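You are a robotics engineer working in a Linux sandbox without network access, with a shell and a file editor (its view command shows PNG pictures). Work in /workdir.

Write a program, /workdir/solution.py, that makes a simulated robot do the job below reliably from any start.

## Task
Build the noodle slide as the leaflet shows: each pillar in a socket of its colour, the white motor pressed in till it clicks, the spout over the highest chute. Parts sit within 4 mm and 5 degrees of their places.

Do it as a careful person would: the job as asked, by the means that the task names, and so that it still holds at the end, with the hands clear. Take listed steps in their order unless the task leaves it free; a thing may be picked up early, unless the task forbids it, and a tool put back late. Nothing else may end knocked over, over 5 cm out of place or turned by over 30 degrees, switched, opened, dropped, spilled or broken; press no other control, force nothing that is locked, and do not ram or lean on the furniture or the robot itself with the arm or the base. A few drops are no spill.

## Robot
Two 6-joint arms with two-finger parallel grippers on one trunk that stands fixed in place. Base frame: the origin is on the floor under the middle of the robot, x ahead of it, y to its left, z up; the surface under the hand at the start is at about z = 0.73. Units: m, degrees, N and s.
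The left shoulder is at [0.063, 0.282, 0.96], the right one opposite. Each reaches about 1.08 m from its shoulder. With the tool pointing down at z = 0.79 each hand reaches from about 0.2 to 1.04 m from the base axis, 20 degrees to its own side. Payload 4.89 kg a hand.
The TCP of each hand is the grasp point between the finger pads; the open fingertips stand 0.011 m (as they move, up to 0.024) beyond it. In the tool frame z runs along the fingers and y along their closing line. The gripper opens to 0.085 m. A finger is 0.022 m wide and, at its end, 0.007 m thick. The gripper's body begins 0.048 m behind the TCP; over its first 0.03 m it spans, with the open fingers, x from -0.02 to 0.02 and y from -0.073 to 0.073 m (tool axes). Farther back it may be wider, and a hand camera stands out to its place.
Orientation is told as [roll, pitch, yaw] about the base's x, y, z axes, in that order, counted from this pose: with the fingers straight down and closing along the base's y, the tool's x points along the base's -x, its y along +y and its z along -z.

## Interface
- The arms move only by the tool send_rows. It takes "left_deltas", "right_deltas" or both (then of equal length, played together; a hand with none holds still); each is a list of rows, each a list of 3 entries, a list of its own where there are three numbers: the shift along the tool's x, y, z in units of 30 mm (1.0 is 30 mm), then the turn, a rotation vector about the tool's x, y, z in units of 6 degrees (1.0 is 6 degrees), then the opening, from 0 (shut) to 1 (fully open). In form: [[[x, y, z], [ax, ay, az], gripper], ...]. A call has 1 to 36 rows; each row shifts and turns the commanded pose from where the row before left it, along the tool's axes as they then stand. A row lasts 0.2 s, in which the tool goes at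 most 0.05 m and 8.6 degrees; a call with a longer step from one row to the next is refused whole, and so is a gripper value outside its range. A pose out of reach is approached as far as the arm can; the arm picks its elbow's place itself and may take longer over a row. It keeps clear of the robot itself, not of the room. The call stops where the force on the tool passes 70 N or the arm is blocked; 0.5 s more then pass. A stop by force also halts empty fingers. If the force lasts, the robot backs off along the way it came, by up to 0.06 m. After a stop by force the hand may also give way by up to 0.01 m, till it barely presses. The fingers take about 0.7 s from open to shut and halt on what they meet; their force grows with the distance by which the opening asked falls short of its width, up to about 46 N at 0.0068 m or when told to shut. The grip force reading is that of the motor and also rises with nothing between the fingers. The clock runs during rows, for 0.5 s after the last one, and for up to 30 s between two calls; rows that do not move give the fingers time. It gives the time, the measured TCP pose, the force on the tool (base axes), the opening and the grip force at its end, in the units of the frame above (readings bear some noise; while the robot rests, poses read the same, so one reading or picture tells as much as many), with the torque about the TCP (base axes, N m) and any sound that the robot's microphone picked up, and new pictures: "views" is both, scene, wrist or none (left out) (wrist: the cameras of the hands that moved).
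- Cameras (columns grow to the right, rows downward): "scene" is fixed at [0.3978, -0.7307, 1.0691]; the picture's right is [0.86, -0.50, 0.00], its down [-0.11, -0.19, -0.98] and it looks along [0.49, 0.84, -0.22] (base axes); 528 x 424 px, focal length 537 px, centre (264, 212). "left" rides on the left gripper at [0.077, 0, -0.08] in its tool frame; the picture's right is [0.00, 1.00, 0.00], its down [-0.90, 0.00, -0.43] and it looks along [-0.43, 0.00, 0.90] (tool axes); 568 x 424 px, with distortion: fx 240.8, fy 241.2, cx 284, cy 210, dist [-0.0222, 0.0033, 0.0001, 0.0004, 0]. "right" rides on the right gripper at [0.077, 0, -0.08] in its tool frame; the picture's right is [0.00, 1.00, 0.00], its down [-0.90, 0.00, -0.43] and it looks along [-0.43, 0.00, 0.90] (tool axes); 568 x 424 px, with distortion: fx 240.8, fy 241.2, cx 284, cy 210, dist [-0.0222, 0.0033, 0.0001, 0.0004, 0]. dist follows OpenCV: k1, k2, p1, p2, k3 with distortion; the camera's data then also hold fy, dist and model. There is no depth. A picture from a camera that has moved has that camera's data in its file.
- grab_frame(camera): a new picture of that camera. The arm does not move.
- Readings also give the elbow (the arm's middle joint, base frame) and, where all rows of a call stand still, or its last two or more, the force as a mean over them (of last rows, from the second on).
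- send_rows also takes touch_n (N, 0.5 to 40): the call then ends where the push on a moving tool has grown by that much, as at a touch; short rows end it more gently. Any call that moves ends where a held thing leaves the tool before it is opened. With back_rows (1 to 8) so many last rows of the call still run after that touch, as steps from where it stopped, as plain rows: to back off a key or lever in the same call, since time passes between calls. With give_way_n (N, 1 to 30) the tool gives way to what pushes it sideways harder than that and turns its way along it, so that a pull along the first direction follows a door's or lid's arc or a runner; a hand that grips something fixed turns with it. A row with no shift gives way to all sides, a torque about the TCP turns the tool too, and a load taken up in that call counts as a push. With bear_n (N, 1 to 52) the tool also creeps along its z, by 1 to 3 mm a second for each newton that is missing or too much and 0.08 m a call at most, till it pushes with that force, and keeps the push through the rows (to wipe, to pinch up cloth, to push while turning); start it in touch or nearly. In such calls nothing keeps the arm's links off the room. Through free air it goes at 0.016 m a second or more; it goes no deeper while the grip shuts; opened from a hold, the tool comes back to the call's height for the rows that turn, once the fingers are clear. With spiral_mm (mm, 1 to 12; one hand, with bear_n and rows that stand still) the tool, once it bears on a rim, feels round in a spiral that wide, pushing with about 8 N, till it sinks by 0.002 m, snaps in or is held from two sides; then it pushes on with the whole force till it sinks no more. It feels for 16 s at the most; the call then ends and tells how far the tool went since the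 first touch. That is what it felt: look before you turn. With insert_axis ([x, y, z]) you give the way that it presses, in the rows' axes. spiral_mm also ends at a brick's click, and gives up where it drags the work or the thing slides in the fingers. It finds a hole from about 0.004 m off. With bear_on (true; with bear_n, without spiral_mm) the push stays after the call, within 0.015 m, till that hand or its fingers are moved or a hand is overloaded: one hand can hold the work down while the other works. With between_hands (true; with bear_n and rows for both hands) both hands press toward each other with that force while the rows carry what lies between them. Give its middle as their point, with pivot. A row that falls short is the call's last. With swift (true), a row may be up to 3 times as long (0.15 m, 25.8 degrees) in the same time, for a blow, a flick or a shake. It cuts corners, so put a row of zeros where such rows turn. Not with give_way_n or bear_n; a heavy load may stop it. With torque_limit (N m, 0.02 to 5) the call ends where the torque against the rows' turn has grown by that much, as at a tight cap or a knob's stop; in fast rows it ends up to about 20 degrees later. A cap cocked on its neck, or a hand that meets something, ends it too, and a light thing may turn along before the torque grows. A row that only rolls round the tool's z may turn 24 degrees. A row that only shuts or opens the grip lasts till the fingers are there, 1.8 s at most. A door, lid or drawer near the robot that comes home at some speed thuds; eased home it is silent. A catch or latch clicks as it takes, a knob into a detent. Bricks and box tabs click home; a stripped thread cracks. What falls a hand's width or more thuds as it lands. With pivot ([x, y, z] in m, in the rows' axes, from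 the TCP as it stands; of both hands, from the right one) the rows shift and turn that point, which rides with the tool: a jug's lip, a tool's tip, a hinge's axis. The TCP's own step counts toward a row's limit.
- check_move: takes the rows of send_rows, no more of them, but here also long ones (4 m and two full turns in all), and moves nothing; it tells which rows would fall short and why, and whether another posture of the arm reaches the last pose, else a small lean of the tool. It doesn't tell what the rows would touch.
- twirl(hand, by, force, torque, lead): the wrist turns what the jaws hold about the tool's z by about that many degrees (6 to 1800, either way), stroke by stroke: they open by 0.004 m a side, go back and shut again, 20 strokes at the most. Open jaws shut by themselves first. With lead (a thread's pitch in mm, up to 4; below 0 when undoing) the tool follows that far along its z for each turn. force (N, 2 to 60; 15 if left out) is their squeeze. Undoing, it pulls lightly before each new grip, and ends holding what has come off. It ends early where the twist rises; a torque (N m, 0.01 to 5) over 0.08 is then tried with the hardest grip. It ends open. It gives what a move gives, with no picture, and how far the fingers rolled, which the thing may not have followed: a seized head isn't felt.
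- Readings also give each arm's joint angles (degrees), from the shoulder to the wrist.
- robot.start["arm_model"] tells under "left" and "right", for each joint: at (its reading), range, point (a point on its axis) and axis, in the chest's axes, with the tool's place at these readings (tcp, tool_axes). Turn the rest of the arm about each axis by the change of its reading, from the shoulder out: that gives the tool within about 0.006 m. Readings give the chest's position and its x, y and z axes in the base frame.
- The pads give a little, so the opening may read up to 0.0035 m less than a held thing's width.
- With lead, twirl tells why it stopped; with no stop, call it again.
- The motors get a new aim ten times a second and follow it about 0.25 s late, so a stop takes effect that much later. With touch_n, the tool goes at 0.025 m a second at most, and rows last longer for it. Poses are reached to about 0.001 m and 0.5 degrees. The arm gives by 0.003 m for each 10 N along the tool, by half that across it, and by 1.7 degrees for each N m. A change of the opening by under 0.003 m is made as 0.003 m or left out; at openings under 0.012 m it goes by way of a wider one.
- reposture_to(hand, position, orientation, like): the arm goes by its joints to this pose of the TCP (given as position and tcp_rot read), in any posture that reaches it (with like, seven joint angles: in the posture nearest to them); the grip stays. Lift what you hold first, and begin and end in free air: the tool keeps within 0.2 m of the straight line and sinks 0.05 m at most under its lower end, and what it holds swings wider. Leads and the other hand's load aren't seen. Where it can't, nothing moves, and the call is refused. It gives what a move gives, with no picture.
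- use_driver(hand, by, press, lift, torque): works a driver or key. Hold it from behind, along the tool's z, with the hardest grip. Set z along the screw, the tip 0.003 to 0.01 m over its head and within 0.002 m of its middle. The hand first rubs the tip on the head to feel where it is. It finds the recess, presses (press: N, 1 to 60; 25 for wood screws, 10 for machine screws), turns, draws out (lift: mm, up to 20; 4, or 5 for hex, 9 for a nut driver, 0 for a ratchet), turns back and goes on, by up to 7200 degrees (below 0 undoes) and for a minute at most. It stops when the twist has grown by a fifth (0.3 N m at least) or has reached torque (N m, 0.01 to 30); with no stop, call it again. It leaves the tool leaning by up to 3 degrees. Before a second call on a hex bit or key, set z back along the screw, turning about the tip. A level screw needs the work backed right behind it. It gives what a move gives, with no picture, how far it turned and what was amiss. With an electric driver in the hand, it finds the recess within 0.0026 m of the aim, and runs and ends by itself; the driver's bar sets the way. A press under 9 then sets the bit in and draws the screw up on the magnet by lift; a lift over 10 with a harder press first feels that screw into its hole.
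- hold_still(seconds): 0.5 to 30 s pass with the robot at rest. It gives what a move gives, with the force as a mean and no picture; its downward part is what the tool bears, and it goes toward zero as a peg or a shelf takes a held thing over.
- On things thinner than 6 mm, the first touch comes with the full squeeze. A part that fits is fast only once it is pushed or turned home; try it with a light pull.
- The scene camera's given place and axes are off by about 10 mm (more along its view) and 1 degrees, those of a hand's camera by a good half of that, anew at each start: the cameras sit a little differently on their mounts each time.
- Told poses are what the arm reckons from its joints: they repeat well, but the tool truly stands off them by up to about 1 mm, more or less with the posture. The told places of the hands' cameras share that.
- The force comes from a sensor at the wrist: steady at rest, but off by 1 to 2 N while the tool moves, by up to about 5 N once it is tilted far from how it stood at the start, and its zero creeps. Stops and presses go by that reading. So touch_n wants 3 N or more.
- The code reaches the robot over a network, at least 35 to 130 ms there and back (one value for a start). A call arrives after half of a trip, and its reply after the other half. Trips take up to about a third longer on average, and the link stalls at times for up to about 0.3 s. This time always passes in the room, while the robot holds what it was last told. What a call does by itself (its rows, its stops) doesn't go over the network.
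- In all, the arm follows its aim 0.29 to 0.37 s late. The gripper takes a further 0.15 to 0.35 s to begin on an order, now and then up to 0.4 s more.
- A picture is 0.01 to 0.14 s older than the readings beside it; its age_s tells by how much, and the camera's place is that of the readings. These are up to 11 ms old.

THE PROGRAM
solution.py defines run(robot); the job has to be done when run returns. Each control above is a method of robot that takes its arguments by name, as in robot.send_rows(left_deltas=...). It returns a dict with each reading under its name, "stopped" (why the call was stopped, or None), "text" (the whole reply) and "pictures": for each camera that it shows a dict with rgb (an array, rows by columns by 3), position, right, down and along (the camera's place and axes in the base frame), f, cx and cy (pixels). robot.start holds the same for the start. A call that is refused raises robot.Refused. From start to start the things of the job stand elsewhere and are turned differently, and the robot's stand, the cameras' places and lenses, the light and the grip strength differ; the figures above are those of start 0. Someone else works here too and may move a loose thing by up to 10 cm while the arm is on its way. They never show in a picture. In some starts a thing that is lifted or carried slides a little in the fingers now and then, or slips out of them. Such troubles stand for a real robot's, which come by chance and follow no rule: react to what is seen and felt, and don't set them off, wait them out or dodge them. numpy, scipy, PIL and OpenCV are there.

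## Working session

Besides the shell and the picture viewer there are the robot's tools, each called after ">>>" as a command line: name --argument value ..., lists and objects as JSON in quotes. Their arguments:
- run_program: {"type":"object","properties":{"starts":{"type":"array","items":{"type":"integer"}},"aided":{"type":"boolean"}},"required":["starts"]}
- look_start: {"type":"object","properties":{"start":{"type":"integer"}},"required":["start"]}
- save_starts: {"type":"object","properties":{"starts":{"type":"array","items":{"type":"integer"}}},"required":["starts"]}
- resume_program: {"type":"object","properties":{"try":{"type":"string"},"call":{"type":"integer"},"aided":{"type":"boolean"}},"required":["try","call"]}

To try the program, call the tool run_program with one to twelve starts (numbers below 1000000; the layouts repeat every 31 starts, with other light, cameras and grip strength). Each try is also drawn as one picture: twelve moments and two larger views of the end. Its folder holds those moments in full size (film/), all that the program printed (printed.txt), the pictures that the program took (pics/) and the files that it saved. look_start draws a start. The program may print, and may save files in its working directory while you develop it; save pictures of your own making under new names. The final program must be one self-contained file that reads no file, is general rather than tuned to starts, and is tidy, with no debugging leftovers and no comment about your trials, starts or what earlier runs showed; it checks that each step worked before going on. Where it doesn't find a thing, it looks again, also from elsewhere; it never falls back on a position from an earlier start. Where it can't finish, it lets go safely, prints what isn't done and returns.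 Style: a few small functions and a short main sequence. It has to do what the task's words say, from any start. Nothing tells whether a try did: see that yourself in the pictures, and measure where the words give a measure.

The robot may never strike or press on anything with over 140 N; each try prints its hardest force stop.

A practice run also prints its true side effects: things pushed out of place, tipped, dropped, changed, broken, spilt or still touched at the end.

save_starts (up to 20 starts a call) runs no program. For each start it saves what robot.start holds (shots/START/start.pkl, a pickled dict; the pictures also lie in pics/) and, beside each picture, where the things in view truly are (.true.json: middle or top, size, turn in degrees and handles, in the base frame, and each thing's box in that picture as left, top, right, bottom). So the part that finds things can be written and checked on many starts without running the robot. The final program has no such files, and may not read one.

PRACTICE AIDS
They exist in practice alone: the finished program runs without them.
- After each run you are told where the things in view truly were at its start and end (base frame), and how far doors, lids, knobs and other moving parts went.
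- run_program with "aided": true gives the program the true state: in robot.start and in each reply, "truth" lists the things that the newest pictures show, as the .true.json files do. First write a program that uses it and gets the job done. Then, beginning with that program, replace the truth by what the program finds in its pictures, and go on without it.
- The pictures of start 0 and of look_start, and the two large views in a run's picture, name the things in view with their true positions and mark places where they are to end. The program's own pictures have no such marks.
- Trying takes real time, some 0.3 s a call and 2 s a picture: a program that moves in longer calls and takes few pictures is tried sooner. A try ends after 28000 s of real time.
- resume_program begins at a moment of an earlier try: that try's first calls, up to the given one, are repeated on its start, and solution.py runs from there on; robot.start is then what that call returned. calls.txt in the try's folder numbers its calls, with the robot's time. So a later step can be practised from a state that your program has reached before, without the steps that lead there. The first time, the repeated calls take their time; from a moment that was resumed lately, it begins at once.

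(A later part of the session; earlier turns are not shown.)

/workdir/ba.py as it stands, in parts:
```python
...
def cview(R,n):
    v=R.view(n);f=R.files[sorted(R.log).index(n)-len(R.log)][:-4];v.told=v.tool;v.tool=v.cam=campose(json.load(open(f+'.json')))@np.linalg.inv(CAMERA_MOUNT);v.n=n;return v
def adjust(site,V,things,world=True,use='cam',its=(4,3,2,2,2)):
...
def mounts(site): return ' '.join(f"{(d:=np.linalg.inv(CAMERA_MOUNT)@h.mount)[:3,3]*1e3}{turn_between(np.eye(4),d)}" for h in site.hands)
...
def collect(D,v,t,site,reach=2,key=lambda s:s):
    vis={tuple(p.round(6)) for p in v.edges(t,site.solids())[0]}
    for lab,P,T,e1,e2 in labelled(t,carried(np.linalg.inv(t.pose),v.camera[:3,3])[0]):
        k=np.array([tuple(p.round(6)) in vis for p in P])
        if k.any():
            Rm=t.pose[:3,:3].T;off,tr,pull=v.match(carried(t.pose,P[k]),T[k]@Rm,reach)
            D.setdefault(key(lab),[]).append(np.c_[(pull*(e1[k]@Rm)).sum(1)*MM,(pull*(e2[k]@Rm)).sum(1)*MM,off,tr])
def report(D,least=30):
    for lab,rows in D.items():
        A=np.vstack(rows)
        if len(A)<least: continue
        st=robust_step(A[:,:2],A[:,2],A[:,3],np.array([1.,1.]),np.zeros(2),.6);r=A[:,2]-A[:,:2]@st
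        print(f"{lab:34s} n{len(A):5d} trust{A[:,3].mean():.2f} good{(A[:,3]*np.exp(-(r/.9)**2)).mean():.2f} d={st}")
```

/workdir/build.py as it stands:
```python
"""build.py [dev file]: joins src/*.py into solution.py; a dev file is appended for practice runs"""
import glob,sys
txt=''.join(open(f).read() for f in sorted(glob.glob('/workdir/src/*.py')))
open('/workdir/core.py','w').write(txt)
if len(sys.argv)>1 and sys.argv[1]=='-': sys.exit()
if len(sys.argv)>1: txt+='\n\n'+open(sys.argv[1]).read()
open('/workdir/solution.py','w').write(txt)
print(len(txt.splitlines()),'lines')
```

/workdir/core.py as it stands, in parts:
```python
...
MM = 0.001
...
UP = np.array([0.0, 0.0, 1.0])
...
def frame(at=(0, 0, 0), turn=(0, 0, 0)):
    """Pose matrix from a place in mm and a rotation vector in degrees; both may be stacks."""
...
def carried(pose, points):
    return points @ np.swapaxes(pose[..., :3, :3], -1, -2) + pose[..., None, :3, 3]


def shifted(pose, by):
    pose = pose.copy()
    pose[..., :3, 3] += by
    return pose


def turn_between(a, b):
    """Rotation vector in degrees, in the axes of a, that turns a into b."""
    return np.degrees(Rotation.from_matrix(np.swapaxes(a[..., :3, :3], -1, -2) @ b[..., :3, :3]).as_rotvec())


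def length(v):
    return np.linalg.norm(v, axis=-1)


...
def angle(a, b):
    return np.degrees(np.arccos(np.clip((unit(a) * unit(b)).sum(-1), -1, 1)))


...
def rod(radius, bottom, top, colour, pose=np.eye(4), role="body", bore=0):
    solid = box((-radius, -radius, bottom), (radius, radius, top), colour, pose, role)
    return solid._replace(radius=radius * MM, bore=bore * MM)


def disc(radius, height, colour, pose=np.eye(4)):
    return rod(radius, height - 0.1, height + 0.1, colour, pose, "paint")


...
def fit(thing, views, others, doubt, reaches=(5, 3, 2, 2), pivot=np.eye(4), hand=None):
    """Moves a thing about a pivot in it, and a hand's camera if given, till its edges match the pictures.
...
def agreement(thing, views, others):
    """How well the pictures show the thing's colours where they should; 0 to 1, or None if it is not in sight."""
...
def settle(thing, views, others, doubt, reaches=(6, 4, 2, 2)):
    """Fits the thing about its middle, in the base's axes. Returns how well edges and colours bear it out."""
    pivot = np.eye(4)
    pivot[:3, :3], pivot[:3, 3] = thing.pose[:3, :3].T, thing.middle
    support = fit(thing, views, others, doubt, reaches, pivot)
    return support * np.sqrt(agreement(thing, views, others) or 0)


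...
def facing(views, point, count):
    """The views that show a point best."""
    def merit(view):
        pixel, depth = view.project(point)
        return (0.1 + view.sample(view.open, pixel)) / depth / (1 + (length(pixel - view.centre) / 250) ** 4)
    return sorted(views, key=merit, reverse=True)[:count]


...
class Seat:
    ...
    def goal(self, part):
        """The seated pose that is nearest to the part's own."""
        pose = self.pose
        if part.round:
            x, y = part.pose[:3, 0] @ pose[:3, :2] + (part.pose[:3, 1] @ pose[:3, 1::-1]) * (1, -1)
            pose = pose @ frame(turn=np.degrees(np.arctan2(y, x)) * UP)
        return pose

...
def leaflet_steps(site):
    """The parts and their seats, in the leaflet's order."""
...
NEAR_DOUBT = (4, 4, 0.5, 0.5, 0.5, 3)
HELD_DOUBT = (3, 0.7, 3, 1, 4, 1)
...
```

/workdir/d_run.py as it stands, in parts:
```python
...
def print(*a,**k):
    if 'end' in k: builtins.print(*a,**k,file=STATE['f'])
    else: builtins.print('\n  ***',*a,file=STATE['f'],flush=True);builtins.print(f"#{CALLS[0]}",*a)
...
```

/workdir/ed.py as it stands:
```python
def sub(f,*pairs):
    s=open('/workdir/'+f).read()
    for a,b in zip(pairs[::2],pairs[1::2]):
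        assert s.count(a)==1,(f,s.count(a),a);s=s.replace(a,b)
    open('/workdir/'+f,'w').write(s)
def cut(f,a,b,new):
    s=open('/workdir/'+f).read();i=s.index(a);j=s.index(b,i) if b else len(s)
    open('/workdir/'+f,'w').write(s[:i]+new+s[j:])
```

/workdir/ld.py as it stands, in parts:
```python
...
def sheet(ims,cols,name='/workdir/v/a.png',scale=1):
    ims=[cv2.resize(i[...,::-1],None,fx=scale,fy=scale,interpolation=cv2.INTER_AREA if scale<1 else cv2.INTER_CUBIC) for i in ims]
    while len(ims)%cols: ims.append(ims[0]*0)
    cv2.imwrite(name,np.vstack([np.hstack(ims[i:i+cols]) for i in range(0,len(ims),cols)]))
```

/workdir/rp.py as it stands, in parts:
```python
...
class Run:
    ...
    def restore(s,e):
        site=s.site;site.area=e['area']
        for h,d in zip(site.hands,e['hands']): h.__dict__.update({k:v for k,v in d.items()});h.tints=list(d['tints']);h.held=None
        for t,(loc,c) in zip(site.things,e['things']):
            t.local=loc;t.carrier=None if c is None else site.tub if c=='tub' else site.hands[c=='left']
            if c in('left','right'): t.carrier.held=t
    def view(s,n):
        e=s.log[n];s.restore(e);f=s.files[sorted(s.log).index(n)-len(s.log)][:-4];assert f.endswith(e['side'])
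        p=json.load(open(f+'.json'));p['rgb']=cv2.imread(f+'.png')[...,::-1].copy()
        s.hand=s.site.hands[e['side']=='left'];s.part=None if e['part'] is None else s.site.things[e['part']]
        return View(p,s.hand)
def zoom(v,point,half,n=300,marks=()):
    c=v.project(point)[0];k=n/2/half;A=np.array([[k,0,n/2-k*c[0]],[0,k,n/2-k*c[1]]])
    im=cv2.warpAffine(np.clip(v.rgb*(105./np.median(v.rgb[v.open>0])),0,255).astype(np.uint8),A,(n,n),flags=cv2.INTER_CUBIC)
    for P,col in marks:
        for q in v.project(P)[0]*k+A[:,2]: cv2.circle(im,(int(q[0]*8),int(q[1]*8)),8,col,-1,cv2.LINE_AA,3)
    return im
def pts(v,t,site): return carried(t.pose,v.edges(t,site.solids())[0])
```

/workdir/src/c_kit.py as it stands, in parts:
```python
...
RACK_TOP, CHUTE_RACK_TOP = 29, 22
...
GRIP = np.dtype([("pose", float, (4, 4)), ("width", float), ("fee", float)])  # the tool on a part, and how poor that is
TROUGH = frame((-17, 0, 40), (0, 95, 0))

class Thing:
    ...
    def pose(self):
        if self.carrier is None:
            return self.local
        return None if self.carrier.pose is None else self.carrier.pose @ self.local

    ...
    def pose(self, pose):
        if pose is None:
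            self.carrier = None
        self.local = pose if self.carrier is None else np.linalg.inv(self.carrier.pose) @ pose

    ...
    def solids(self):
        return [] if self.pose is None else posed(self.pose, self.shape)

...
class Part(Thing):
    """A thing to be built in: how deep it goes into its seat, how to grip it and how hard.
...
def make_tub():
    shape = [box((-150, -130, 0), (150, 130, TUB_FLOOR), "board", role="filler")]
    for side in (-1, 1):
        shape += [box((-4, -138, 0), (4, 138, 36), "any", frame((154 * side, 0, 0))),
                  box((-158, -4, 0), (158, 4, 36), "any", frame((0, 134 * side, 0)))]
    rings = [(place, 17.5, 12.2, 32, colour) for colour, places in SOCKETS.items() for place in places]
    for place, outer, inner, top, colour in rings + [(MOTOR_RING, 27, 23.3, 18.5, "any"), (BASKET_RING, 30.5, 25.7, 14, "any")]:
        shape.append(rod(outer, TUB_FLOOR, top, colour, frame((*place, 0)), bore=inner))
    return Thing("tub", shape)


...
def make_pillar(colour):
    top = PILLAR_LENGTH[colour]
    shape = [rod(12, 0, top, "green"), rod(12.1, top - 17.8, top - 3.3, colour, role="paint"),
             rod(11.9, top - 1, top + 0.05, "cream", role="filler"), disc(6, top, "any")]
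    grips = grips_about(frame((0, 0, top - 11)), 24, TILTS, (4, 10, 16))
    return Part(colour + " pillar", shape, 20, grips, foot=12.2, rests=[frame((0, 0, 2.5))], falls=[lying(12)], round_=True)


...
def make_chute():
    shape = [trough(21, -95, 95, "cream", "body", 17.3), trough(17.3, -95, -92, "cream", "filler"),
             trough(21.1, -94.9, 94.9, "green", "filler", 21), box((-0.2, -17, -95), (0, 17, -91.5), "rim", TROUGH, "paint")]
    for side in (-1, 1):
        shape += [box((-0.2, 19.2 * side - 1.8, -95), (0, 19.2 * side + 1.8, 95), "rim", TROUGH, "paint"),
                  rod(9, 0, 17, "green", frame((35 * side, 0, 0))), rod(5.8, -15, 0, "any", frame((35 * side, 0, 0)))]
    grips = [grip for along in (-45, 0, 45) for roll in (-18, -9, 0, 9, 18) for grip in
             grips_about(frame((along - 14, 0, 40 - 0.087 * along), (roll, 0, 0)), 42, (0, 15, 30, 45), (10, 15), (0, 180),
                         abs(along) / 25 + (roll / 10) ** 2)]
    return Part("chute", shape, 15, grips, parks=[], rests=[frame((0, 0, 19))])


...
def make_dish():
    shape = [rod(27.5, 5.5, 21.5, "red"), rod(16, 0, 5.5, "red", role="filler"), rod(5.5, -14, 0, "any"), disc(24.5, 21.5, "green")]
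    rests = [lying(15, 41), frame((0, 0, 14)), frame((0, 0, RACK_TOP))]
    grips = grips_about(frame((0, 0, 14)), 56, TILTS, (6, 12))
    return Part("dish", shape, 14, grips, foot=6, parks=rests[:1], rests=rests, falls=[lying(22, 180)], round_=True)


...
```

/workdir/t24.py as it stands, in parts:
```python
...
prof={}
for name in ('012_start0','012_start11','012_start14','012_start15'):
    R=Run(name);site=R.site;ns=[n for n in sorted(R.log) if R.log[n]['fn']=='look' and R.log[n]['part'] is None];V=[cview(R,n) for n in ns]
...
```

View /workdir/v/a.png

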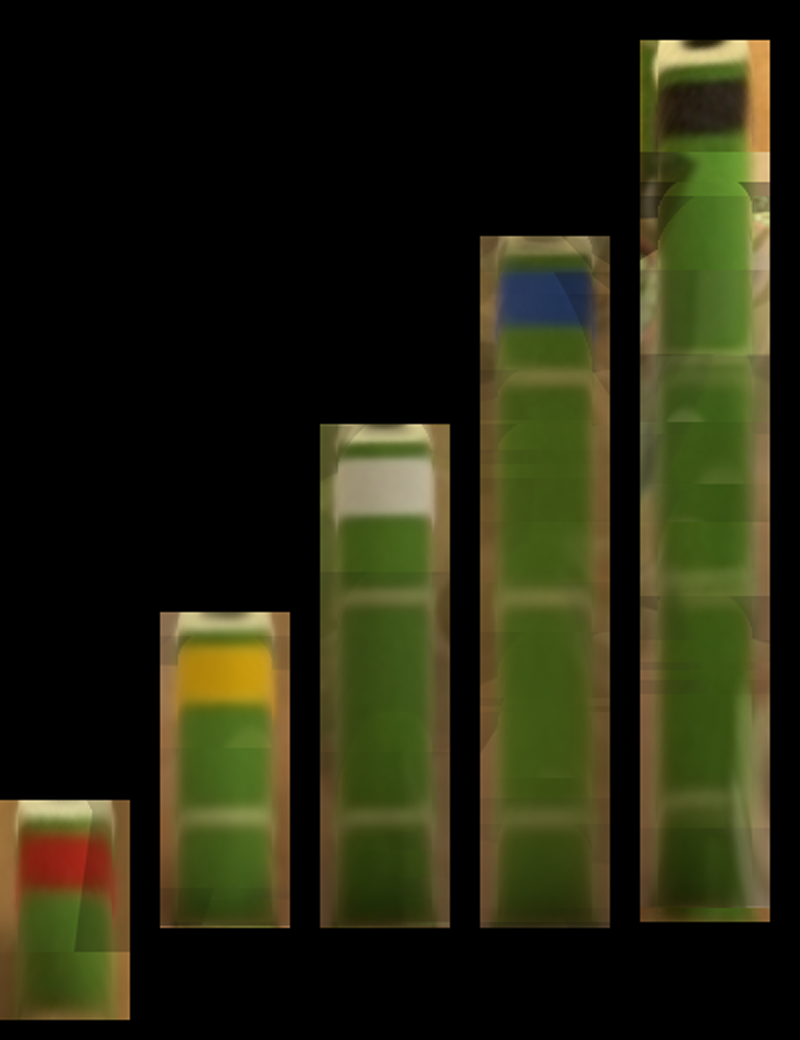

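```bash
cd /workdir && python - <<'E'
from ed import *
sub('src/c_kit.py','''    shape = [rod(12, 0, top, "green"), rod(12.1, top - 17.8, top - 3.3, colour, role="paint"),
             rod(11.9, top - 1, top + 0.05, "cream", role="filler"), disc(6, top, "any")]
''','''    shape = [rod(11.6, 0, top, "green"), rod(12, top - 18, top - 4, colour),
             rod(11.5, top - 1, top + 0.05, "cream", role="filler"), disc(6, top, "any")]
    shape += [rod(12, node - 2, node + 2, "any", role="paint") for node in range(50, top - 25, 55)]
''','(place, 17.5, 12.2, 32, colour)','(place, 17.2, 12.3, 32, colour)')
E
python build.py -; cat > t25.py <<'E'
from ba import *
import sys
D={}
for name in ('012_start0','012_start11','012_start14','012_start15'):
    R=Run(name);site=R.site;ns=[n for n in sorted(R.log) if R.log[n]['fn']=='look' and R.log[n]['part'] is None];V=[cview(R,n) for n in ns]
    first=min(n for n in R.log if R.log[n]['fn']=='take');R.restore(R.log[first]);T=site.tub.pose.copy();T[2,3]=.73;site.tub.pose=T
    W,_,_=adjust(site,V,[site.tub]);M=[h.mount for h in site.hands]
    def get(n):
        v=cview(R,n);v.tool=shifted(v.cam,W[v.hand.side]*MM)
        for h,m in zip(site.hands,M): h.mount=m
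        return v
    for p in site.kit['black']+site.kit['riser']+site.kit['spout']+site.kit['dish']:
        U=facing(V,p.centre,8);z0=p.pose[2,3];m=settle(p,U,site.solids(p),(3,3,3,0,0,0) if p.pose[2,2]>.99 else (3,3,3,3,3,3));print(p.name,'%.2f z%.1f'%(m,p.pose[2,3]*1e3),'%.0f'%angle(p.pose[:3,2],UP),end='; ')
        for v in U: collect(D.setdefault(p.name,{}),v,p,site)
    print()
    takes=[n for n in sorted(R.log) if R.log[n]['fn']=='take'];seen=set()
    for a,b in zip(takes,takes[1:]):
        i=R.log[a]['part']
        if i in seen or R.log[b]['part']!=i: continue
        seen.add(i);U=[get(a),get(b)];p=R.part
        if p.pose is None or p.carrier or p.pose[2,2]<.99: continue
        z={'chute':.7515,'motor':.73,'basket':.73}.get(p.name,.735 if p.pose[2,3]>.7325 else .73)
        P=frame((*p.pose[:2,3]*1e3,z*1e3),(0,0,np.degrees(np.arctan2(p.pose[1,0],p.pose[0,0]))));z0=p.pose[2,3];p.pose=P
        m=settle(p,U,site.solids(p),(3,3,0 if p.name!='chute' else 3,0,0,2));print(p.name[:3],'%.2f %.1f'%(m,(p.pose[2,3] if p.name=='chute' else z0-z)*1e3),end='; ')
        for v in U: collect(D.setdefault(p.name,{}),v,p,site)
    print()
for k in D:
    if len(sys.argv)<2 or any(a in k for a in sys.argv[1:]): print('--',k);report(D[k],24)
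E
python t25.py
```

```text
black pillar 0.34 z736.0 0; riser 0.54 z759.4 0; riser 0.52 z759.6 0; spout 0.44 z744.8 90; dish 0.47 z746.9 42; 
bas 0.38 0.3; mot 0.32 -0.2; red 0.45 1.2; red 0.45 1.0; chu 0.34 753.8; yel 0.39 -0.8; yel 0.41 -0.4; chu 0.41 753.5; 
black pillar 0.42 z735.5 0; riser 0.59 z759.1 0; riser 0.56 z759.0 0; spout 0.54 z745.0 91; dish 0.59 z745.1 0; 
bas 0.45 0.3; mot 0.48 0.2; red 0.47 1.2; red 0.48 1.7; chu 0.33 752.6; yel 0.51 -1.2; yel 0.53 -1.2; chu 0.37 752.5; whi 0.53 -1.2; whi 0.52 -0.6; chu 0.39 752.5; blu 0.56 -1.0; 
black pillar 0.37 z734.8 0; riser 0.45 z758.5 0; riser 0.41 z759.3 0; spout 0.43 z744.4 90; dish 0.56 z744.6 1; 
bas 0.39 0.1; mot 0.47 -0.3; red 0.44 0.1; red 0.46 0.2; chu 0.32 752.2; yel 0.53 -0.9; yel 0.50 -0.7; chu 0.29 752.1; whi 0.46 -1.1; whi 0.50 -0.5; chu 0.40 751.8; 
black pillar 0.44 z735.1 0; riser 0.53 z758.3 0; riser 0.54 z758.1 0; spout 0.47 z743.1 90; dish 0.54 z744.8 0; 
bas 0.47 0.1; mot 0.47 -0.7; red 0.47 1.5; red 0.41 1.2; chu 0.35 752.0; yel 0.42 -0.5; yel 0.42 -0.3; chu 0.40 752.4; whi 0.43 -0.1; whi 0.41 0.3; chu 0.42 752.4; blu 0.47 -0.5; blu 0.47 0.3; chu 0.36 752.0; 
-- black pillar
0gre contour r11.6                 n  539 trust0.96 good0.68 d=[0.05 0.  ]
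1bla r12.0 z222.0 (dr,dz)          n   66 trust0.90 good0.45 d=[-0.1 -0.8]
4any r12.0 z48.0 (dr,dz)           n  201 trust0.96 good0.69 d=[ 0.02 -0.17]
4any r12.0 z52.0 (dr,dz)           n  210 trust0.98 good0.73 d=[-0.19  0.55]
5any r12.0 z103.0 (dr,dz)          n  217 trust0.95 good0.70 d=[0.15 0.01]
5any r12.0 z107.0 (dr,dz)          n  231 trust0.97 good0.74 d=[-0.08  0.37]
6any r12.0 z158.0 (dr,dz)          n  183 trust0.89 good0.67 d=[ 0.11 -0.08]
6any r12.0 z162.0 (dr,dz)          n  180 trust0.92 good0.65 d=[-0.09  0.09]
0gre r11.6 z240.0 (dr,dz)          n   91 trust0.54 good0.31 d=[ 0.12 -0.33]
1bla r12.0 z236.0 (dr,dz)          n   59 trust0.67 good0.34 d=[0.15 0.52]
1bla contour r12.0                 n   27 trust0.90 good0.53 d=[-0.22  0.  ]
3any r6.0 z240.1 (dr,dz)           n   94 trust0.60 good0.29 d=[-0.01 -0.4 ]
-- riser
0whi r14.0 z0.0 (dr,dz)            n  378 trust0.95 good0.72 d=[-0.19  1.44]
0whi contour r14.0                 n 1608 trust0.96 good0.81 d=[0.02 0.  ]
0whi r14.0 z100.0 (dr,dz)          n  755 trust0.92 good0.72 d=[0.07 0.3 ]
3any r6.0 z100.1 (dr,dz)           n  768 trust0.95 good0.69 d=[ 0.13 -0.7 ]
-- spout
0whi r14.0 z0.0 (dr,dz)            n  278 trust0.85 good0.67 d=[-0.3  -0.08]
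0whi r14.0 z36.0 (dr,dz)           n  327 trust0.95 good0.74 d=[-0.4  -0.07]
0whi contour r14.0                 n  338 trust0.93 good0.75 d=[0.12 0.  ]
1whi r5.8 z-22.0 (dr,dz)           n  294 trust0.92 good0.60 d=[-1.    0.41]
1whi r5.8 z0.0 (dr,dz)             n  103 trust0.81 good0.50 d=[0.17 0.03]
1whi contour r5.8                  n  153 trust0.93 good0.70 d=[0.29 0.  ]
2whi r4.5 z62.0 (dr,dz)            n  191 trust0.77 good0.40 d=[-0.44  0.11]
2whi contour r4.5                  n  403 trust0.92 good0.62 d=[-0.26  0.  ]
3whi r4.5 z10.0 (dr,dz)            n  315 trust0.92 good0.64 d=[-0.49  0.04]
3whi r4.5 z25.0 (dr,dz)            n  188 trust0.76 good0.35 d=[-0.99 -0.03]
3whi contour r4.5                  n  127 trust0.87 good0.57 d=[-0.12  0.  ]
-- dish
0red r27.5 z5.5 (dr,dz)            n  406 trust0.99 good0.75 d=[ 0.05 -0.12]
0red r27.5 z21.5 (dr,dz)           n  801 trust0.96 good0.62 d=[ 0.02 -0.39]
0red contour r27.5                 n  146 trust0.99 good0.74 d=[0.11 0.  ]
2any r5.5 z-14.0 (dr,dz)           n   70 trust0.96 good0.64 d=[-0.45 -0.03]
3gre r24.5 z21.6 (dr,dz)           n  816 trust0.98 good0.59 d=[0.39 0.59]
-- basket
0any r25.0 z0.6 (dr,dz)            n  108 trust0.94 good0.74 d=[0.37 0.47]
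3rim r29.0 z40.0 (dr,dz)           n  256 trust0.86 good0.66 d=[-0.04  0.07]
3rim r25.7 z40.0 (dr,dz)           n  256 trust0.91 good0.78 d=[0.02 0.12]
-- motor
0whi r23.0 z0.0 (dr,dz)            n  114 trust1.00 good0.90 d=[-0.04  1.72]
0whi r23.0 z48.0 (dr,dz)           n  256 trust0.81 good0.63 d=[-0.08 -0.48]
0whi contour r23.0                 n  144 trust1.00 good0.92 d=[0.02 0.  ]
1whi r20.3 z48.0 (dr,dz)           n  135 trust0.22 good0.18 d=[-0.35  1.21]
1whi r20.3 z50.0 (dr,dz)           n  256 trust0.53 good0.44 d=[-0.4   0.78]
2any r6.0 z50.1 (dr,dz)            n  128 trust0.94 good0.80 d=[ 0.29 -0.82]
-- red pillar
0gre r11.6 z0.0 (dr,dz)            n  138 trust1.00 good0.82 d=[-0.12  0.9 ]
0gre r11.6 z50.0 (dr,dz)           n  256 trust0.99 good0.86 d=[0.38 0.29]
0gre contour r11.6                 n  320 trust0.98 good0.62 d=[0.08 0.  ]
1red r12.0 z32.0 (dr,dz)           n  138 trust1.00 good0.88 d=[0.03 0.22]
1red r12.0 z46.0 (dr,dz)           n  150 trust0.94 good0.69 d=[0.1  0.08]
1red contour r12.0                 n   64 trust0.95 good0.72 d=[0.13 0.  ]
3any r6.0 z50.1 (dr,dz)            n  256 trust0.92 good0.70 d=[ 0.14 -1.05]
-- chute
0cre r21.0 z-95.0 (dr,dz)          n   46 trust0.46 good0.39 d=[0.16 0.  ]
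0cre r21.0 z95.0 (dr,dz)           n   78 trust0.93 good0.76 d=[ 0.12 -0.08]
0cre r17.3 z95.0 (dr,dz)           n  408 trust0.76 good0.46 d=[0.06 0.02]
3rim x0.0 z-95.0                   n  114 trust0.70 good0.40 d=[ 0.63 -0.12]
3rim x-0.0 z-91.5                  n  120 trust0.86 good0.46 d=[-0.86  0.61]
4rim x0.0 y-21.0                   n  382 trust0.99 good0.90 d=[ 0.68 -0.21]
4rim x-0.0 z95.0                   n   24 trust0.62 good0.34 d=[ 0.55 -0.01]
4rim x0.0 y-17.4                   n  382 trust0.97 good0.90 d=[0.09 0.02]
7rim x0.0 y17.4                    n  382 trust0.81 good0.72 d=[-0.28 -0.06]
7rim x-0.0 z95.0                   n   24 trust0.71 good0.36 d=[0.73 0.58]
7rim x0.0 y21.0                    n  382 trust0.99 good0.90 d=[-0.04  0.03]
8gre r9.0 z17.0 (dr,dz)            n   72 trust0.10 good0.06 d=[ 0.06 -0.06]
-- yellow pillar
0gre r11.6 z97.0 (dr,dz)           n  256 trust0.94 good0.77 d=[0.36 0.27]
0gre contour r11.6                 n  384 trust0.99 good0.66 d=[0.05 0.  ]
1yel r12.0 z79.0 (dr,dz)           n  138 trust1.00 good0.72 d=[-0.05  0.03]
1yel r12.0 z93.0 (dr,dz)           n  147 trust0.93 good0.63 d=[-0.01  0.07]
1yel contour r12.0                 n   64 trust1.00 good0.60 d=[-0.13  0.  ]
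3any r6.0 z97.1 (dr,dz)            n  256 trust0.87 good0.58 d=[ 0.17 -0.9 ]
4any r12.0 z48.0 (dr,dz)           n  139 trust1.00 good0.74 d=[0.13 0.52]
4any r12.0 z52.0 (dr,dz)           n  145 trust1.00 good0.77 d=[-0.26  0.29]
-- white pillar
0gre r11.6 z144.0 (dr,dz)          n  192 trust0.99 good0.88 d=[0.31 0.21]
0gre contour r11.6                 n  328 trust1.00 good0.72 d=[0.22 0.  ]
1whi r12.0 z126.0 (dr,dz)          n  102 trust1.00 good0.90 d=[0.24 0.18]
1whi r12.0 z140.0 (dr,dz)          n  111 trust1.00 good0.82 d=[0.1  0.17]
1whi contour r12.0                 n   48 trust1.00 good0.67 d=[0.15 0.  ]
3any r6.0 z144.1 (dr,dz)           n  192 trust0.83 good0.62 d=[ 0.23 -1.16]
4any r12.0 z48.0 (dr,dz)           n  106 trust1.00 good0.77 d=[0.23 0.58]
4any r12.0 z52.0 (dr,dz)           n  108 trust0.99 good0.75 d=[-0.22  0.71]
5any r12.0 z103.0 (dr,dz)          n  105 trust1.00 good0.76 d=[0.06 0.53]
5any r12.0 z107.0 (dr,dz)          n  108 trust1.00 good0.80 d=[-0.09  0.61]
-- blue pillar
0gre r11.6 z191.0 (dr,dz)          n   96 trust1.00 good0.91 d=[0.32 0.12]
0gre contour r11.6                 n  168 trust0.99 good0.70 d=[0.28 0.  ]
1blu r12.0 z173.0 (dr,dz)          n   54 trust1.00 good0.91 d=[0.16 0.07]
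1blu r12.0 z187.0 (dr,dz)          n   54 trust0.96 good0.70 d=[0.06 0.06]
1blu contour r12.0                 n   24 trust1.00 good0.74 d=[0.13 0.  ]
3any r6.0 z191.1 (dr,dz)           n   96 trust0.82 good0.50 d=[ 0.03 -0.9 ]
4any r12.0 z48.0 (dr,dz)           n   54 trust1.00 good0.75 d=[0.4  0.14]
4any r12.0 z52.0 (dr,dz)           n   54 trust0.99 good0.58 d=[-0.2   0.79]
5any r12.0 z103.0 (dr,dz)          n   54 trust0.99 good0.74 d=[0.17 0.28]
5any r12.0 z107.0 (dr,dz)          n   54 trust1.00 good0.72 d=[-0.24  0.7 ]
6any r12.0 z158.0 (dr,dz)          n   54 trust1.00 good0.80 d=[0.05 0.4 ]
6any r12.0 z162.0 (dr,dz)          n   54 trust0.96 good0.79 d=[-0.18  0.39]
```

```bash
cd /workdir && python - <<'E'
from ed import *
sub('src/c_kit.py','rod(11.6, 0, top, "green")','rod(11.8, 0, top, "green")','rod(11.5, top - 1, top + 0.05, "cream", role="filler"), disc(6, top, "any")]','rod(11.7, top - 1, top + 0.05, "cream", role="filler"), disc(6.1, top - 0.6, "any")]',
 'rod(12, node - 2, node + 2, "any", role="paint")','rod(12, node - 1.7, node + 2.4, "any", role="paint")',
 'TROUGH = frame((-17, 0, 40)','TROUGH = frame((-17, 0, 40.6)','rests=[frame((0, 0, 19))]','rests=[frame((0, 0, CHUTE_RACK_TOP))]',
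 'rod(5.5, -14, 0, "any")','rod(5.5, -15, 0, "any")','frame((0, 0, 14)), frame((0, 0, RACK_TOP))]','frame((0, 0, 15)), frame((0, 0, RACK_TOP))]','Part("dish", shape, 14,','Part("dish", shape, 15,')
E
python build.py -; cat > t26.py <<'E'
from ba import *
for name in sys.argv[1:]:
    R=Run('012_start'+name);site=R.site;ns=sorted(R.log);anchor=None;cnt=0
    for k,n in enumerate(ns):
        e=R.log[n]
        if e['part'] is None or e['things'][e['part']][1] not in('left','right') or e['fn'] not in('take','line_up'): continue
        if e['fn']=='line_up' and cnt>=4: continue
        v=R.view(n);p=R.part
        if e['fn']=='take':
            a,b=R.view(ns[k-2]),R.view(ns[k-1]);p.pose=R.log[ns[k-2]]['things'][e['part']][0];settle(p,[a,b],site.solids(p),NEAR_DOUBT,(10,6,3,2,2));P=p.pose
            v=R.view(n);old=p.local;anchor=last=np.linalg.inv(b.tool)@P;cnt=0;print('\n',p.name[:5],n,end=' ')
        cnt+=1;p.local=last;m=fit(p,[v],site.solids(p),HELD_DOUBT,(10,6,3,2,2),np.linalg.inv(p.local));last=p.local;d=last@np.linalg.inv(anchor)
        print('%d'%(m*100),(d[:3,3]*1e3).round(1),turn_between(np.eye(4),d)[:2].round(1),end=' |')
E
python t26.py 11 0 15
```

```text
 baske 54 70 [-0.5 -0.   0.8] [ 0.1 -0.3] |70 [-0.6  0.   0.8] [ 0.2 -0.2] |
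 motor 72 46 [ 0.1  0.2 -0.1] [-0.  -0.3] |43 [-0.1  0.4  0.3] [ 0.2 -0.1] |
 red p 97 61 [-0.3  0.  -0.1] [0.3 0.4] |59 [-0.2 -0.  -0.2] [0.4 0.6] |
 red p 119 59 [-0.7 -0.4  1.5] [0.1 0. ] |58 [-0.7 -0.4  1.3] [0.2 0.3] |
 chute 140 59 [-0.4 -0.   0.5] [-0.1  0.3] |55 [-0.5 -0.   0.5] [-0.2  0.4] |
 yello 159 68 [ 1.8 -0.4 -0.3] [-0.1 -0.2] |67 [ 1.8 -0.6 -0.3] [-0.2 -0.4] |
 yello 178 65 [ 1.5 -0.3 -1. ] [-0.1  0. ] |68 [ 1.4 -0.5 -1. ] [ 0. -0.] |
 chute 198 63 [-0.5 -0.2 -0. ] [ 0.2 -0.2] |61 [-0.5 -0.2  0. ] [ 0.2 -0.3] |
 white 224 72 [-0.7  0.  -0.5] [-0.4 -0.3] |61 [-0.5 -0.  -0.9] [-0.1 -0.6] |61 [-0.4  0.  -1. ] [-0.  -0.6] |61 [-0.4  0.1 -1. ] [-0.  -0.5] |
 white 323 70 [ 0.1 -0.2 -0.1] [-0.  -0.1] |68 [ 0.4 -0.3 -0.5] [-0.  -0.2] |
 chute 346 62 [-0.3 -0.2 -0.2] [0.  0.2] |59 [-0.3 -0.2 -0.1] [-0.1  0.2] |
 blue  366 70 [ 0.5 -0.2 -0.8] [-0.  -0.1] |60 [ 0.6 -0.2 -0.8] [-0.2 -0.4] |57 [ 0.6 -0.2 -1. ] [-0.2 -0.4] |57 [-0.2 -0.2  0.4] [-0.4  0.1] |
 baske 52 74 [-0.2 -0.2  0.1] [-0.4  0.2] |67 [-0.1 -0.3 -0. ] [-0.4  0.2] |
 motor 71 49 [-0.8 -0.6  1.4] [0.6 1.3] |46 [-0.7 -0.5  1.4] [0.7 1.4] |
 red p 100 62 [-0.5  0.5  1.1] [ 0.6 -0.5] |67 [-1.9  0.7  2.7] [0.8 1. ] |
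 red p 121 58 [-1.2  0.4  1. ] [-1.  -0.6] |59 [-2.1  0.4  2.2] [-1.5  0.7] |59 [-2.4  0.4  2.5] [-1.6  0.8] |55 [-1.5  0.3  1.2] [-1.7  0.1] |
 chute 149 70 [-0.1 -0.5  0.2] [ 0.2 -1.1] |70 [-0.  -0.4  0.2] [ 0.2 -1.2] |
 yello 168 64 [-0.9 -1.  -0.8] [-0.6  0.2] |50 [-1.  -1.  -0.7] [-1.3 -0.2] |46 [-0.9 -1.1 -0.8] [-1.4 -0.1] |48 [-1.8 -1.  -0.4] [-1.2  1.2] |
 yello 195 63 [-0.3 -0.2 -1. ] [-0.2 -0.3] |57 [-1.3 -0.3  0.1] [-0.3  0.4] |56 [-1.2 -0.4 -0. ] [-0.5  0.5] |
 chute 219 72 [-0.2 -0.5  0.8] [ 0.2 -0.4] |68 [-0.2 -0.5  0.9] [ 0.2 -0.4] |
 baske 53 67 [-0.2  0.2  0.3] [ 0.4 -0.3] |67 [-0.2  0.2  0.4] [ 0.4 -0.4] |
 motor 72 44 [-0.1  0.1 -0.7] [-0.4  0. ] |45 [-0.2  0.2 -0.6] [-0.3  0.1] |
 red p 100 62 [-0.1  0.1  1.1] [ 0.4 -0. ] |53 [-0.2  0.1  1.1] [0.3 0.2] |
 red p 120 65 [-0.   0.2  0.5] [-0.2 -0.6] |54 [-0.6  0.2  1.1] [0.  0.1] |
 chute 141 62 [0.9 0.5 0.9] [-0.2  0.5] |56 [1.5 0.5 0.9] [-0.1  0.6] |
 yello 163 60 [ 0.1  0.2 -0.5] [ 0.9 -0.1] |66 [-0.3  0.1  0.1] [0.9 0. ] |
 yello 183 60 [-0.9  0.6 -0.4] [ 0.3 -0. ] |59 [-0.7  0.9 -1. ] [0.5 0. ] |
 chute 204 67 [-0.4 -0.1  0.4] [-0.2  0.3] |64 [-0.8 -0.1  1.5] [-0.2  4.3] |66 [-1.1 -0.   2.2] [0.2 5. ] |
 white 229 61 [0.1 0.7 0.6] [ 0.2 -0.4] |57 [0.5 0.8 0.3] [ 0.6 -0.8] |
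 white 252 69 [-0.3 -0.1  0.7] [-0.1  0.5] |66 [-0.3 -0.2  0.7] [-0.   0.5] |
 chute 273 72 [ 0.2 -0.   1.6] [ 0.2 -0.6] |67 [ 0.2 -0.   1.6] [ 0.2 -0.6] |
 blue  294 65 [ 0.   0.  -0.1] [0.2 0.1] |51 [-0.  0.  0.] [ 0.1 -0.2] |
 blue  315 63 [-0.2  0.4 -1. ] [ 0.1 -0.1] |55 [-0.6  0.5 -0.1] [ 0.3 -0.1] |
 chute 331 64 [ 1.9  0.4 -0.2] [-0.1  0.2] |64 [ 2.5  0.4 -0.3] [-0.1  0.1] |
```

```bash
cd /workdir && cat runs/012_start{0,11,14,15}/printed.txt | grep cpu; grep -h -A1 "motor" runs/012_start{0,14,15}/log.txt | grep put | cut -c1-600; cat > t27.py <<'E'
from ba import *
for name in sys.argv[1:]:
    R=Run('012_start'+name);site=R.site;ns=sorted(R.log);seen=set()
    for k,n in enumerate(ns):
        e=R.log[n]
        if e['fn']!='put' or e['part'] in seen: continue
        seen.add(e['part']);v=R.view(n);p=R.part;seat=dict(leaflet_steps(site))[p]
        fit(site.tub,[v],site.solids(site.tub),(1.5,1.5,0,0,0,.3));G=seat.goal(p);print(p.name[:5],n,end=' ')
        for dz in(0,6):
            p.pose=G0=shifted(G,-dz*MM*UP);m=settle(p,[v],site.solids(p),(1.5,1.5,2,1,1,1));print('%d'%(m*100),((p.centre-carried(G0,p.middle)[0])*1e3).round(1),'%.1f'%length(turn_between(G,p.pose)),end=' | ')
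        print()
E
python t27.py 11 0 15
```

```text
#292 cpu 50 real 838 MB 285
#639 cpu 42 real 3068 MB 225
#632 cpu 118 real 1864 MB 339
#362 cpu 39 real 996 MB 225
    put hold#73:50 [ 0.  0. -0.] [-0.   0.1 -0. ] tub:47/1.1 feel14:5.6 bear30 [ 0.1  0.3 -1. ] F [-7.   1.3 30.3] bear42 [ 0.2 -0.1 -0.2] F [-9.   3.7 41.8] <#81 heard: snap > bear52 [  1.    0.5 -15.6] F [-3.7  2.8 43.1] tub:49/1.0 sit#88:39/2.2/1d miss1.3/1.3 
    put hold#90:44 [-0.9  0.2  0.9] [0.3 1.  0. ] tub:52/0.7 feel14:3.6 <#95 heard: snap > bear30 [ 0.3 -0.9 -2.7] F [-6.  -0.4 28.7] tub:58/0.5 sit#102:50/1.8/1d miss1.6/0.7 
    put hold#74:45 [-0.1  0.1  0.2] [0.2 0.2 0. ] tub:59/1.8 feel14:6.4 <#81 heard: snap > bear30 [ 0.6 -0.1 -2.1] F [-3.6  1.8 28.1] tub:66/0.2 sit#88:50/1.0/0d miss0.9/0.4 
baske 62 50 [0.4 0.1 1.6] 0.6 | 31 [2.  0.2 0.6] 0.7 | 
motor 84 49 [-0.7 -0.1  1.5] 0.6 | 47 [-0.6 -0.3  6.8] 0.7 | 
red p 108 42 [-1.1 -1.2  0.7] 0.5 | 34 [-0.2 -0.4  2.9] 0.2 | 
red p 127 44 [-1.2 -0.6  1.4] 0.4 | 36 [0.2 0.  4.1] 0.2 | 
chute 148 33 [-1.6 -0.5 -0.5] 1.7 | 31 [-1.5 -0.5  4.6] 1.3 | 
yello 167 45 [-0.7 -1.1 -0.3] 1.1 | 43 [-0.8 -0.2  2.5] 0.9 | 
yello 187 50 [-1.4 -0.9  0. ] 1.0 | 44 [-0.5 -0.5  2.7] 0.6 | 
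chute 209 38 [-2.   0.3 -0.3] 0.4 | 43 [-2.  -2.4  4.3] 0.8 | 
white 314 49 [-0.6 -0.5 -0.5] 0.8 | 48 [-1.7 -0.2  3.5] 1.2 | 
white 333 55 [-1.5 -0.8  0.1] 0.9 | 50 [-0.6 -0.6  2.7] 0.6 | 
chute 357 46 [-0.8 -1.5 -0.9] 0.5 | 42 [-0.8 -1.5  4.5] 0.4 | 
baske 59 57 [ 0.1  0.1 -1.4] 1.0 | 56 [ 0.3 -0.1  4.2] 1.1 | 
motor 88 38 [-0.4  0.9 -1.2] 1.1 | 38 [-0.1  0.9  4.3] 1.1 | 
red p 110 44 [-0.1  1.1  0.9] 0.4 | 43 [1.5 2.1 4.4] 0.3 | 
red p 136 49 [-1.1  0.8  1. ] 0.4 | 15 [-1.1 -1.9 -2.1] 0.5 | 
chute 156 46 [0.  0.9 0.7] 0.7 | 43 [0.  0.9 5.9] 0.6 | 
yello 186 37 [0.3 2.5 1.6] 0.7 | 33 [1.6 2.6 3.3] 0.8 | 
yello 208 45 [0.8 0.9 0.6] 1.1 | 39 [3.  0.7 3.3] 0.7 | 
chute 227 47 [0.1 2.5 3.4] 0.7 | 28 [-0.6  0.9 -3. ] 0.6 | 
baske 61 45 [0.3 0.2 1.3] 0.2 | 44 [0.6 0.4 6.7] 0.3 | 
motor 88 49 [-0.7  0.1  0.5] 0.3 | 48 [-0.6 -0.1  5.9] 0.3 | 
red p 110 44 [-0.9  0.2  0.4] 0.5 | 39 [ 0.5 -0.1  3.5] 0.3 | 
red p 130 34 [-1.1  0.   1.4] 0.5 | 25 [0.2 0.6 3.9] 0.2 | 
chute 152 43 [-0.1  0.6 -0.4] 0.8 | 32 [-1.3  0.7  2.8] 1.4 | 
yello 172 41 [-0.5 -0.6 -0.6] 1.1 | 38 [-0.6  0.3  2.7] 1.1 | 
yello 192 46 [-0.7 -0.4 -0.7] 0.9 | 43 [0.1 0.1 2.5] 0.5 | 
chute 218 39 [-1.  -1.1 -0.7] 0.3 | 44 [-1.1 -1.   3.8] 0.4 | 
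white 239 33 [-0.9 -0.2 -1.4] 0.6 | 31 [ 0.4 -0.4  1.3] 0.4 | 
white 262 50 [-1.4  0.5  0.7] 0.6 | 45 [-0.4 -0.2  3.3] 0.5 | 
chute 284 49 [-0.5  0.9 -0.1] 0.4 | 35 [-0.7  0.7  3.4] 1.0 | 
blue  305 24 [-1.8  0.1  2.1] 0.5 | 10 [-1.5 -1.1  0.7] 0.9 | 
blue  322 44 [-1.8 -0.5  1.2] 0.5 | 40 [-0.7  1.6  2.6] 0.1 | 
chute 342 26 [ 0.7 -0.4  0.7] 0.2 | 20 [-1.   0.5  1.2] 0.9 | 
```

```bash
cd /workdir && cat > t28.py <<'E'
from ba import *
ims=[]
for name,n in(('0',227),('15',342),('15',305)):
    R=Run('012_start'+name);site=R.site;v=R.view(n);p=R.part;seat=dict(leaflet_steps(site))[p]
    fit(site.tub,[v],site.solids(site.tub),(1.5,1.5,0,0,0,.3));G=seat.goal(p)
    for reaches in((2,2),(3,2,2),(6,4,2,2)):
        p.pose=G;A=pts(v,p,site);m=settle(p,[v],site.solids(p),(1.5,1.5,2,1,1,1),reaches);print(reaches,'%d'%(m*100),'%.2f'%agreement(p,[v],site.solids(p)),((p.centre-carried(G,p.middle)[0])*1e3).round(1),'%.1f'%length(turn_between(G,p.pose)))
    ims.append(zoom(v,p.centre,150 if p.name=='chute' else 80,640,[(A,(255,0,255)),(pts(v,p,site),(0,0,255)),(pts(v,site.tub,site),(0,255,255))]))
sheet(ims,3,scale=.85)
E
python t28.py
```

```text
(2, 2) 19 0.46 [ 0.3 -0.6  0.2] 1.0
(3, 2, 2) 19 0.46 [ 0.4 -0.6  0.6] 1.3
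(6, 4, 2, 2) 47 0.44 [0.1 2.5 3.4] 0.7
(2, 2) 26 0.33 [ 0.7 -0.3  0.7] 0.2
(3, 2, 2) 26 0.33 [ 0.7 -0.4  0.7] 0.2
(6, 4, 2, 2) 26 0.33 [ 0.7 -0.4  0.7] 0.2
(2, 2) 8 0.13 [-0.4 -0.1 -0.2] 0.4
(3, 2, 2) 16 0.21 [-0.1  0.4  0.1] 1.2
(6, 4, 2, 2) 24 0.22 [-1.8  0.1  2.1] 0.5
```

View /workdir/v/a.png

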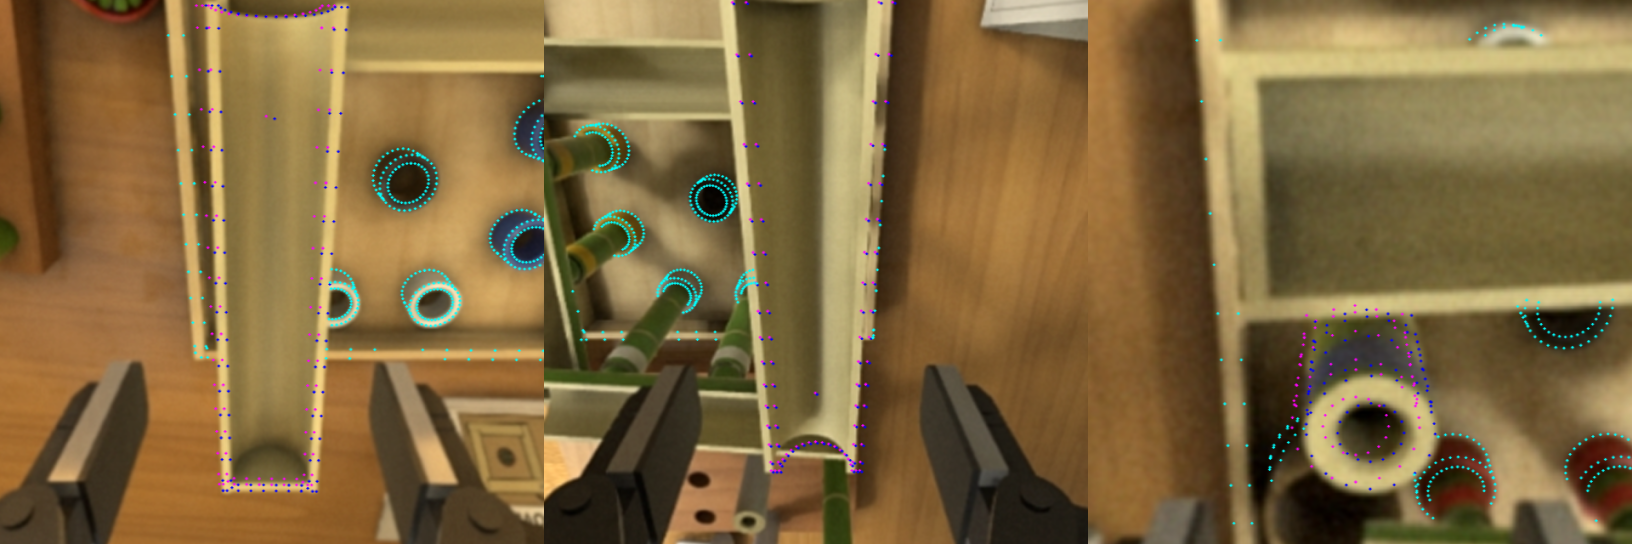

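```bash
cd /workdir && cat > t28.py <<'E'
from ba import *
for name in('0','11','15'):
    R=Run('012_start'+name);site=R.site;ns=[n for n in sorted(R.log) if R.log[n]['fn']=='look' and R.log[n]['part'] is None];V=[R.view(n) for n in ns]
    first=min(n for n in R.log if R.log[n]['fn']=='take');R.restore(R.log[first])
    for _ in range(2):
      for h in site.hands: fit(site.tub,[v for v in V if v.hand is h],site.solids(site.tub),(10,10,1,0,0,3),(3,2,2),hand=h)
    A=site.tub.pose;M=[h.mount for h in site.hands];print('\n',name,A[:3,3]*1e3,np.degrees(np.arctan2(A[1,0],A[0,0])),mounts(site));seen=set()
    for n in sorted(R.log):
        e=R.log[n]
        if e['fn'] not in('put','line_up') or (e['part'],e['fn']) in seen or n>345 or name=='0' and n>230: continue
        seen.add((e['part'],e['fn']));v=R.view(n)
        for h,m in zip(site.hands,M): h.mount=m
        print(e['side'][0],n,end=' ')
        for doubt in((1.5,1.5,0,0,0,.03),(4,4,0,0,0,2)):
            site.tub.pose=A;m=fit(site.tub,[v],site.solids(site.tub),doubt,(4,3,2,2));print('%d'%(m*100),'%.1f %.1f'%tuple((site.tub.pose-A)[:2,3]*1e3),'%.2f'%turn_between(A,site.tub.pose)[2],end=' / ')
        print(end=' || ' if len(seen)%4 else '\n')
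E
python t28.py
```

```text
 0 [782.66 184.55 728.94] 5.92378303594737 [1.88 3.19 3.27][ 0.29  0.61 -0.29] [ 3.23 -5.01  5.38][-0.27 -0.18 -0.34]
l 54 40 0.8 -1.1 -0.00 / 38 0.6 -1.0 -0.18 /  || l 59 46 0.4 -0.6 0.00 / 47 0.4 -0.6 0.03 /  || l 73 46 1.3 -0.5 0.02 / 47 1.4 -0.4 0.16 /  || l 88 44 0.4 -0.2 0.04 / 50 0.5 -0.1 0.43 / 
r 102 42 -1.3 0.9 0.03 / 45 -1.0 1.4 0.51 /  || r 110 45 -1.7 1.1 0.04 / 48 -0.9 1.6 0.62 /  || r 123 44 -1.8 0.5 0.04 / 48 -1.6 0.4 0.42 /  || r 136 47 -1.9 0.3 0.04 / 52 -1.5 0.4 0.45 / 
l 151 43 -0.9 -0.5 0.04 / 47 -0.4 -0.8 0.44 /  || l 156 47 -0.8 -0.4 0.05 / 51 -0.4 -0.8 0.45 /  || l 170 48 -0.6 -0.3 0.03 / 53 -0.1 -0.5 0.45 /  || l 186 46 -0.7 -0.5 0.04 / 57 0.2 -0.6 0.66 / 
l 197 43 -0.2 -0.1 0.05 / 50 -0.1 -0.5 0.45 /  || l 208 43 -0.7 -0.1 0.04 / 56 0.0 -0.9 0.90 /  || l 221 59 -1.0 -0.8 0.02 / 63 -0.3 -1.1 0.62 /  || l 227 59 -1.0 -0.2 0.03 / 66 -0.2 -0.5 0.70 / 

 11 [709.81  75.12 729.79] -89.89741517673349 [-2.9   6.81  1.75][-0.36 -0.19 -0.66] [ 0.87 -0.71 -1.76][-0.43  0.28 -0.16]
l 56 51 -0.3 -0.2 0.01 / 51 -0.3 -0.3 0.05 /  || l 62 57 -0.2 -0.3 0.01 / 57 -0.2 -0.4 0.10 /  || l 74 52 -0.0 -0.0 -0.00 / 52 -0.0 -0.0 -0.01 /  || l 84 61 0.1 0.1 -0.03 / 62 0.1 0.1 -0.14 / 
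r 99 51 0.1 0.8 -0.04 / 52 0.2 0.9 -0.22 /  || r 108 55 0.1 0.6 -0.03 / 55 0.4 0.8 -0.29 /  || r 121 54 0.3 0.9 -0.02 / 54 0.3 1.1 -0.18 /  || r 127 58 0.2 0.7 -0.03 / 60 0.2 0.9 -0.26 / 
l 142 57 -0.5 0.7 -0.02 / 58 -0.1 0.6 -0.24 /  || l 148 60 -0.4 0.2 -0.03 / 62 -0.1 0.1 -0.28 /  || r 161 59 0.1 0.2 -0.02 / 60 0.0 0.4 -0.19 /  || r 167 60 -0.1 0.2 -0.02 / 61 -0.0 0.3 -0.21 / 
r 180 55 -0.3 0.6 -0.03 / 57 -0.2 0.6 -0.26 /  || r 187 66 -0.1 0.3 -0.03 / 66 -0.0 0.3 -0.16 /  || l 200 68 0.2 0.7 -0.01 / 68 0.3 0.9 -0.21 /  || l 209 68 0.2 0.6 -0.02 / 70 0.6 0.9 -0.42 / 
r 226 63 0.8 0.1 -0.01 / 64 0.8 0.3 -0.16 /  || r 314 64 0.3 -0.6 -0.02 / 65 0.3 -0.6 -0.14 /  || r 325 67 0.6 -0.2 -0.01 / 68 0.7 -0.2 -0.10 /  || r 333 72 0.5 0.1 -0.01 / 72 0.6 0.1 -0.09 / 

 15 [670.02 109.21 728.74] -90.12432407273769 [-1.17  0.1   6.42][-0.12 -0.36 -0.08] [2.3  1.14 5.7 ][-0.09  0.1   0.13]
r 55 39 -0.4 1.4 -0.01 / 40 -0.4 1.5 -0.06 /  || r 61 47 -0.5 1.6 0.00 / 46 -0.5 1.6 -0.03 /  || l 74 56 0.1 0.9 -0.00 / 56 0.1 0.9 -0.00 /  || l 88 65 -0.0 0.8 0.01 / 65 -0.0 0.8 0.06 / 
l 102 56 -0.1 1.1 0.01 / 57 -0.1 1.1 0.07 /  || l 110 61 -0.3 1.0 -0.00 / 61 -0.3 1.0 -0.01 /  || r 122 48 -0.5 1.4 -0.00 / 47 -0.5 1.4 -0.01 /  || r 130 48 -0.2 1.2 -0.01 / 48 -0.2 1.3 -0.04 / 
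l 143 60 -0.0 1.0 -0.00 / 59 0.1 1.0 -0.06 /  || l 152 66 0.1 0.7 -0.01 / 67 0.1 0.7 -0.03 /  || r 165 51 -0.4 1.1 0.03 / 50 -0.4 1.1 0.13 /  || r 172 56 -0.8 0.9 0.01 / 56 -0.8 0.9 0.05 / 
r 185 53 -0.3 1.1 0.00 / 54 -0.3 1.1 0.03 /  || r 192 58 -0.2 1.2 0.01 / 59 -0.3 1.2 0.07 /  || l 206 67 0.4 0.4 -0.00 / 67 0.4 0.5 -0.03 /  || l 218 71 0.1 0.2 -0.00 / 71 0.1 0.3 -0.01 / 
r 231 53 -0.2 1.4 -0.01 / 53 -0.1 1.4 -0.10 /  || r 239 58 -0.3 1.7 0.01 / 57 -0.3 1.7 0.15 /  || l 254 71 -0.5 0.5 0.04 / 72 -0.6 0.5 0.16 /  || l 262 71 -0.5 0.3 0.03 / 73 -0.5 0.3 0.19 / 
l 275 67 -0.4 0.4 0.01 / 69 -0.3 0.2 0.42 /  || l 284 69 -0.4 0.4 0.02 / 70 -0.4 0.1 0.36 /  || r 296 65 -0.4 1.4 0.01 / 65 -0.4 1.4 0.06 /  || r 305 65 -0.7 1.1 0.01 / 64 -0.7 1.1 0.06 / 
r 317 64 -0.0 1.6 0.01 / 64 -0.0 1.6 0.11 /  || r 322 63 -0.3 1.9 -0.00 / 64 -0.3 2.0 -0.00 /  || l 333 66 0.5 0.0 0.00 / 67 0.5 0.1 0.05 /  || l 342 70 0.2 0.1 0.00 / 70 0.1 0.2 0.13 / 
```

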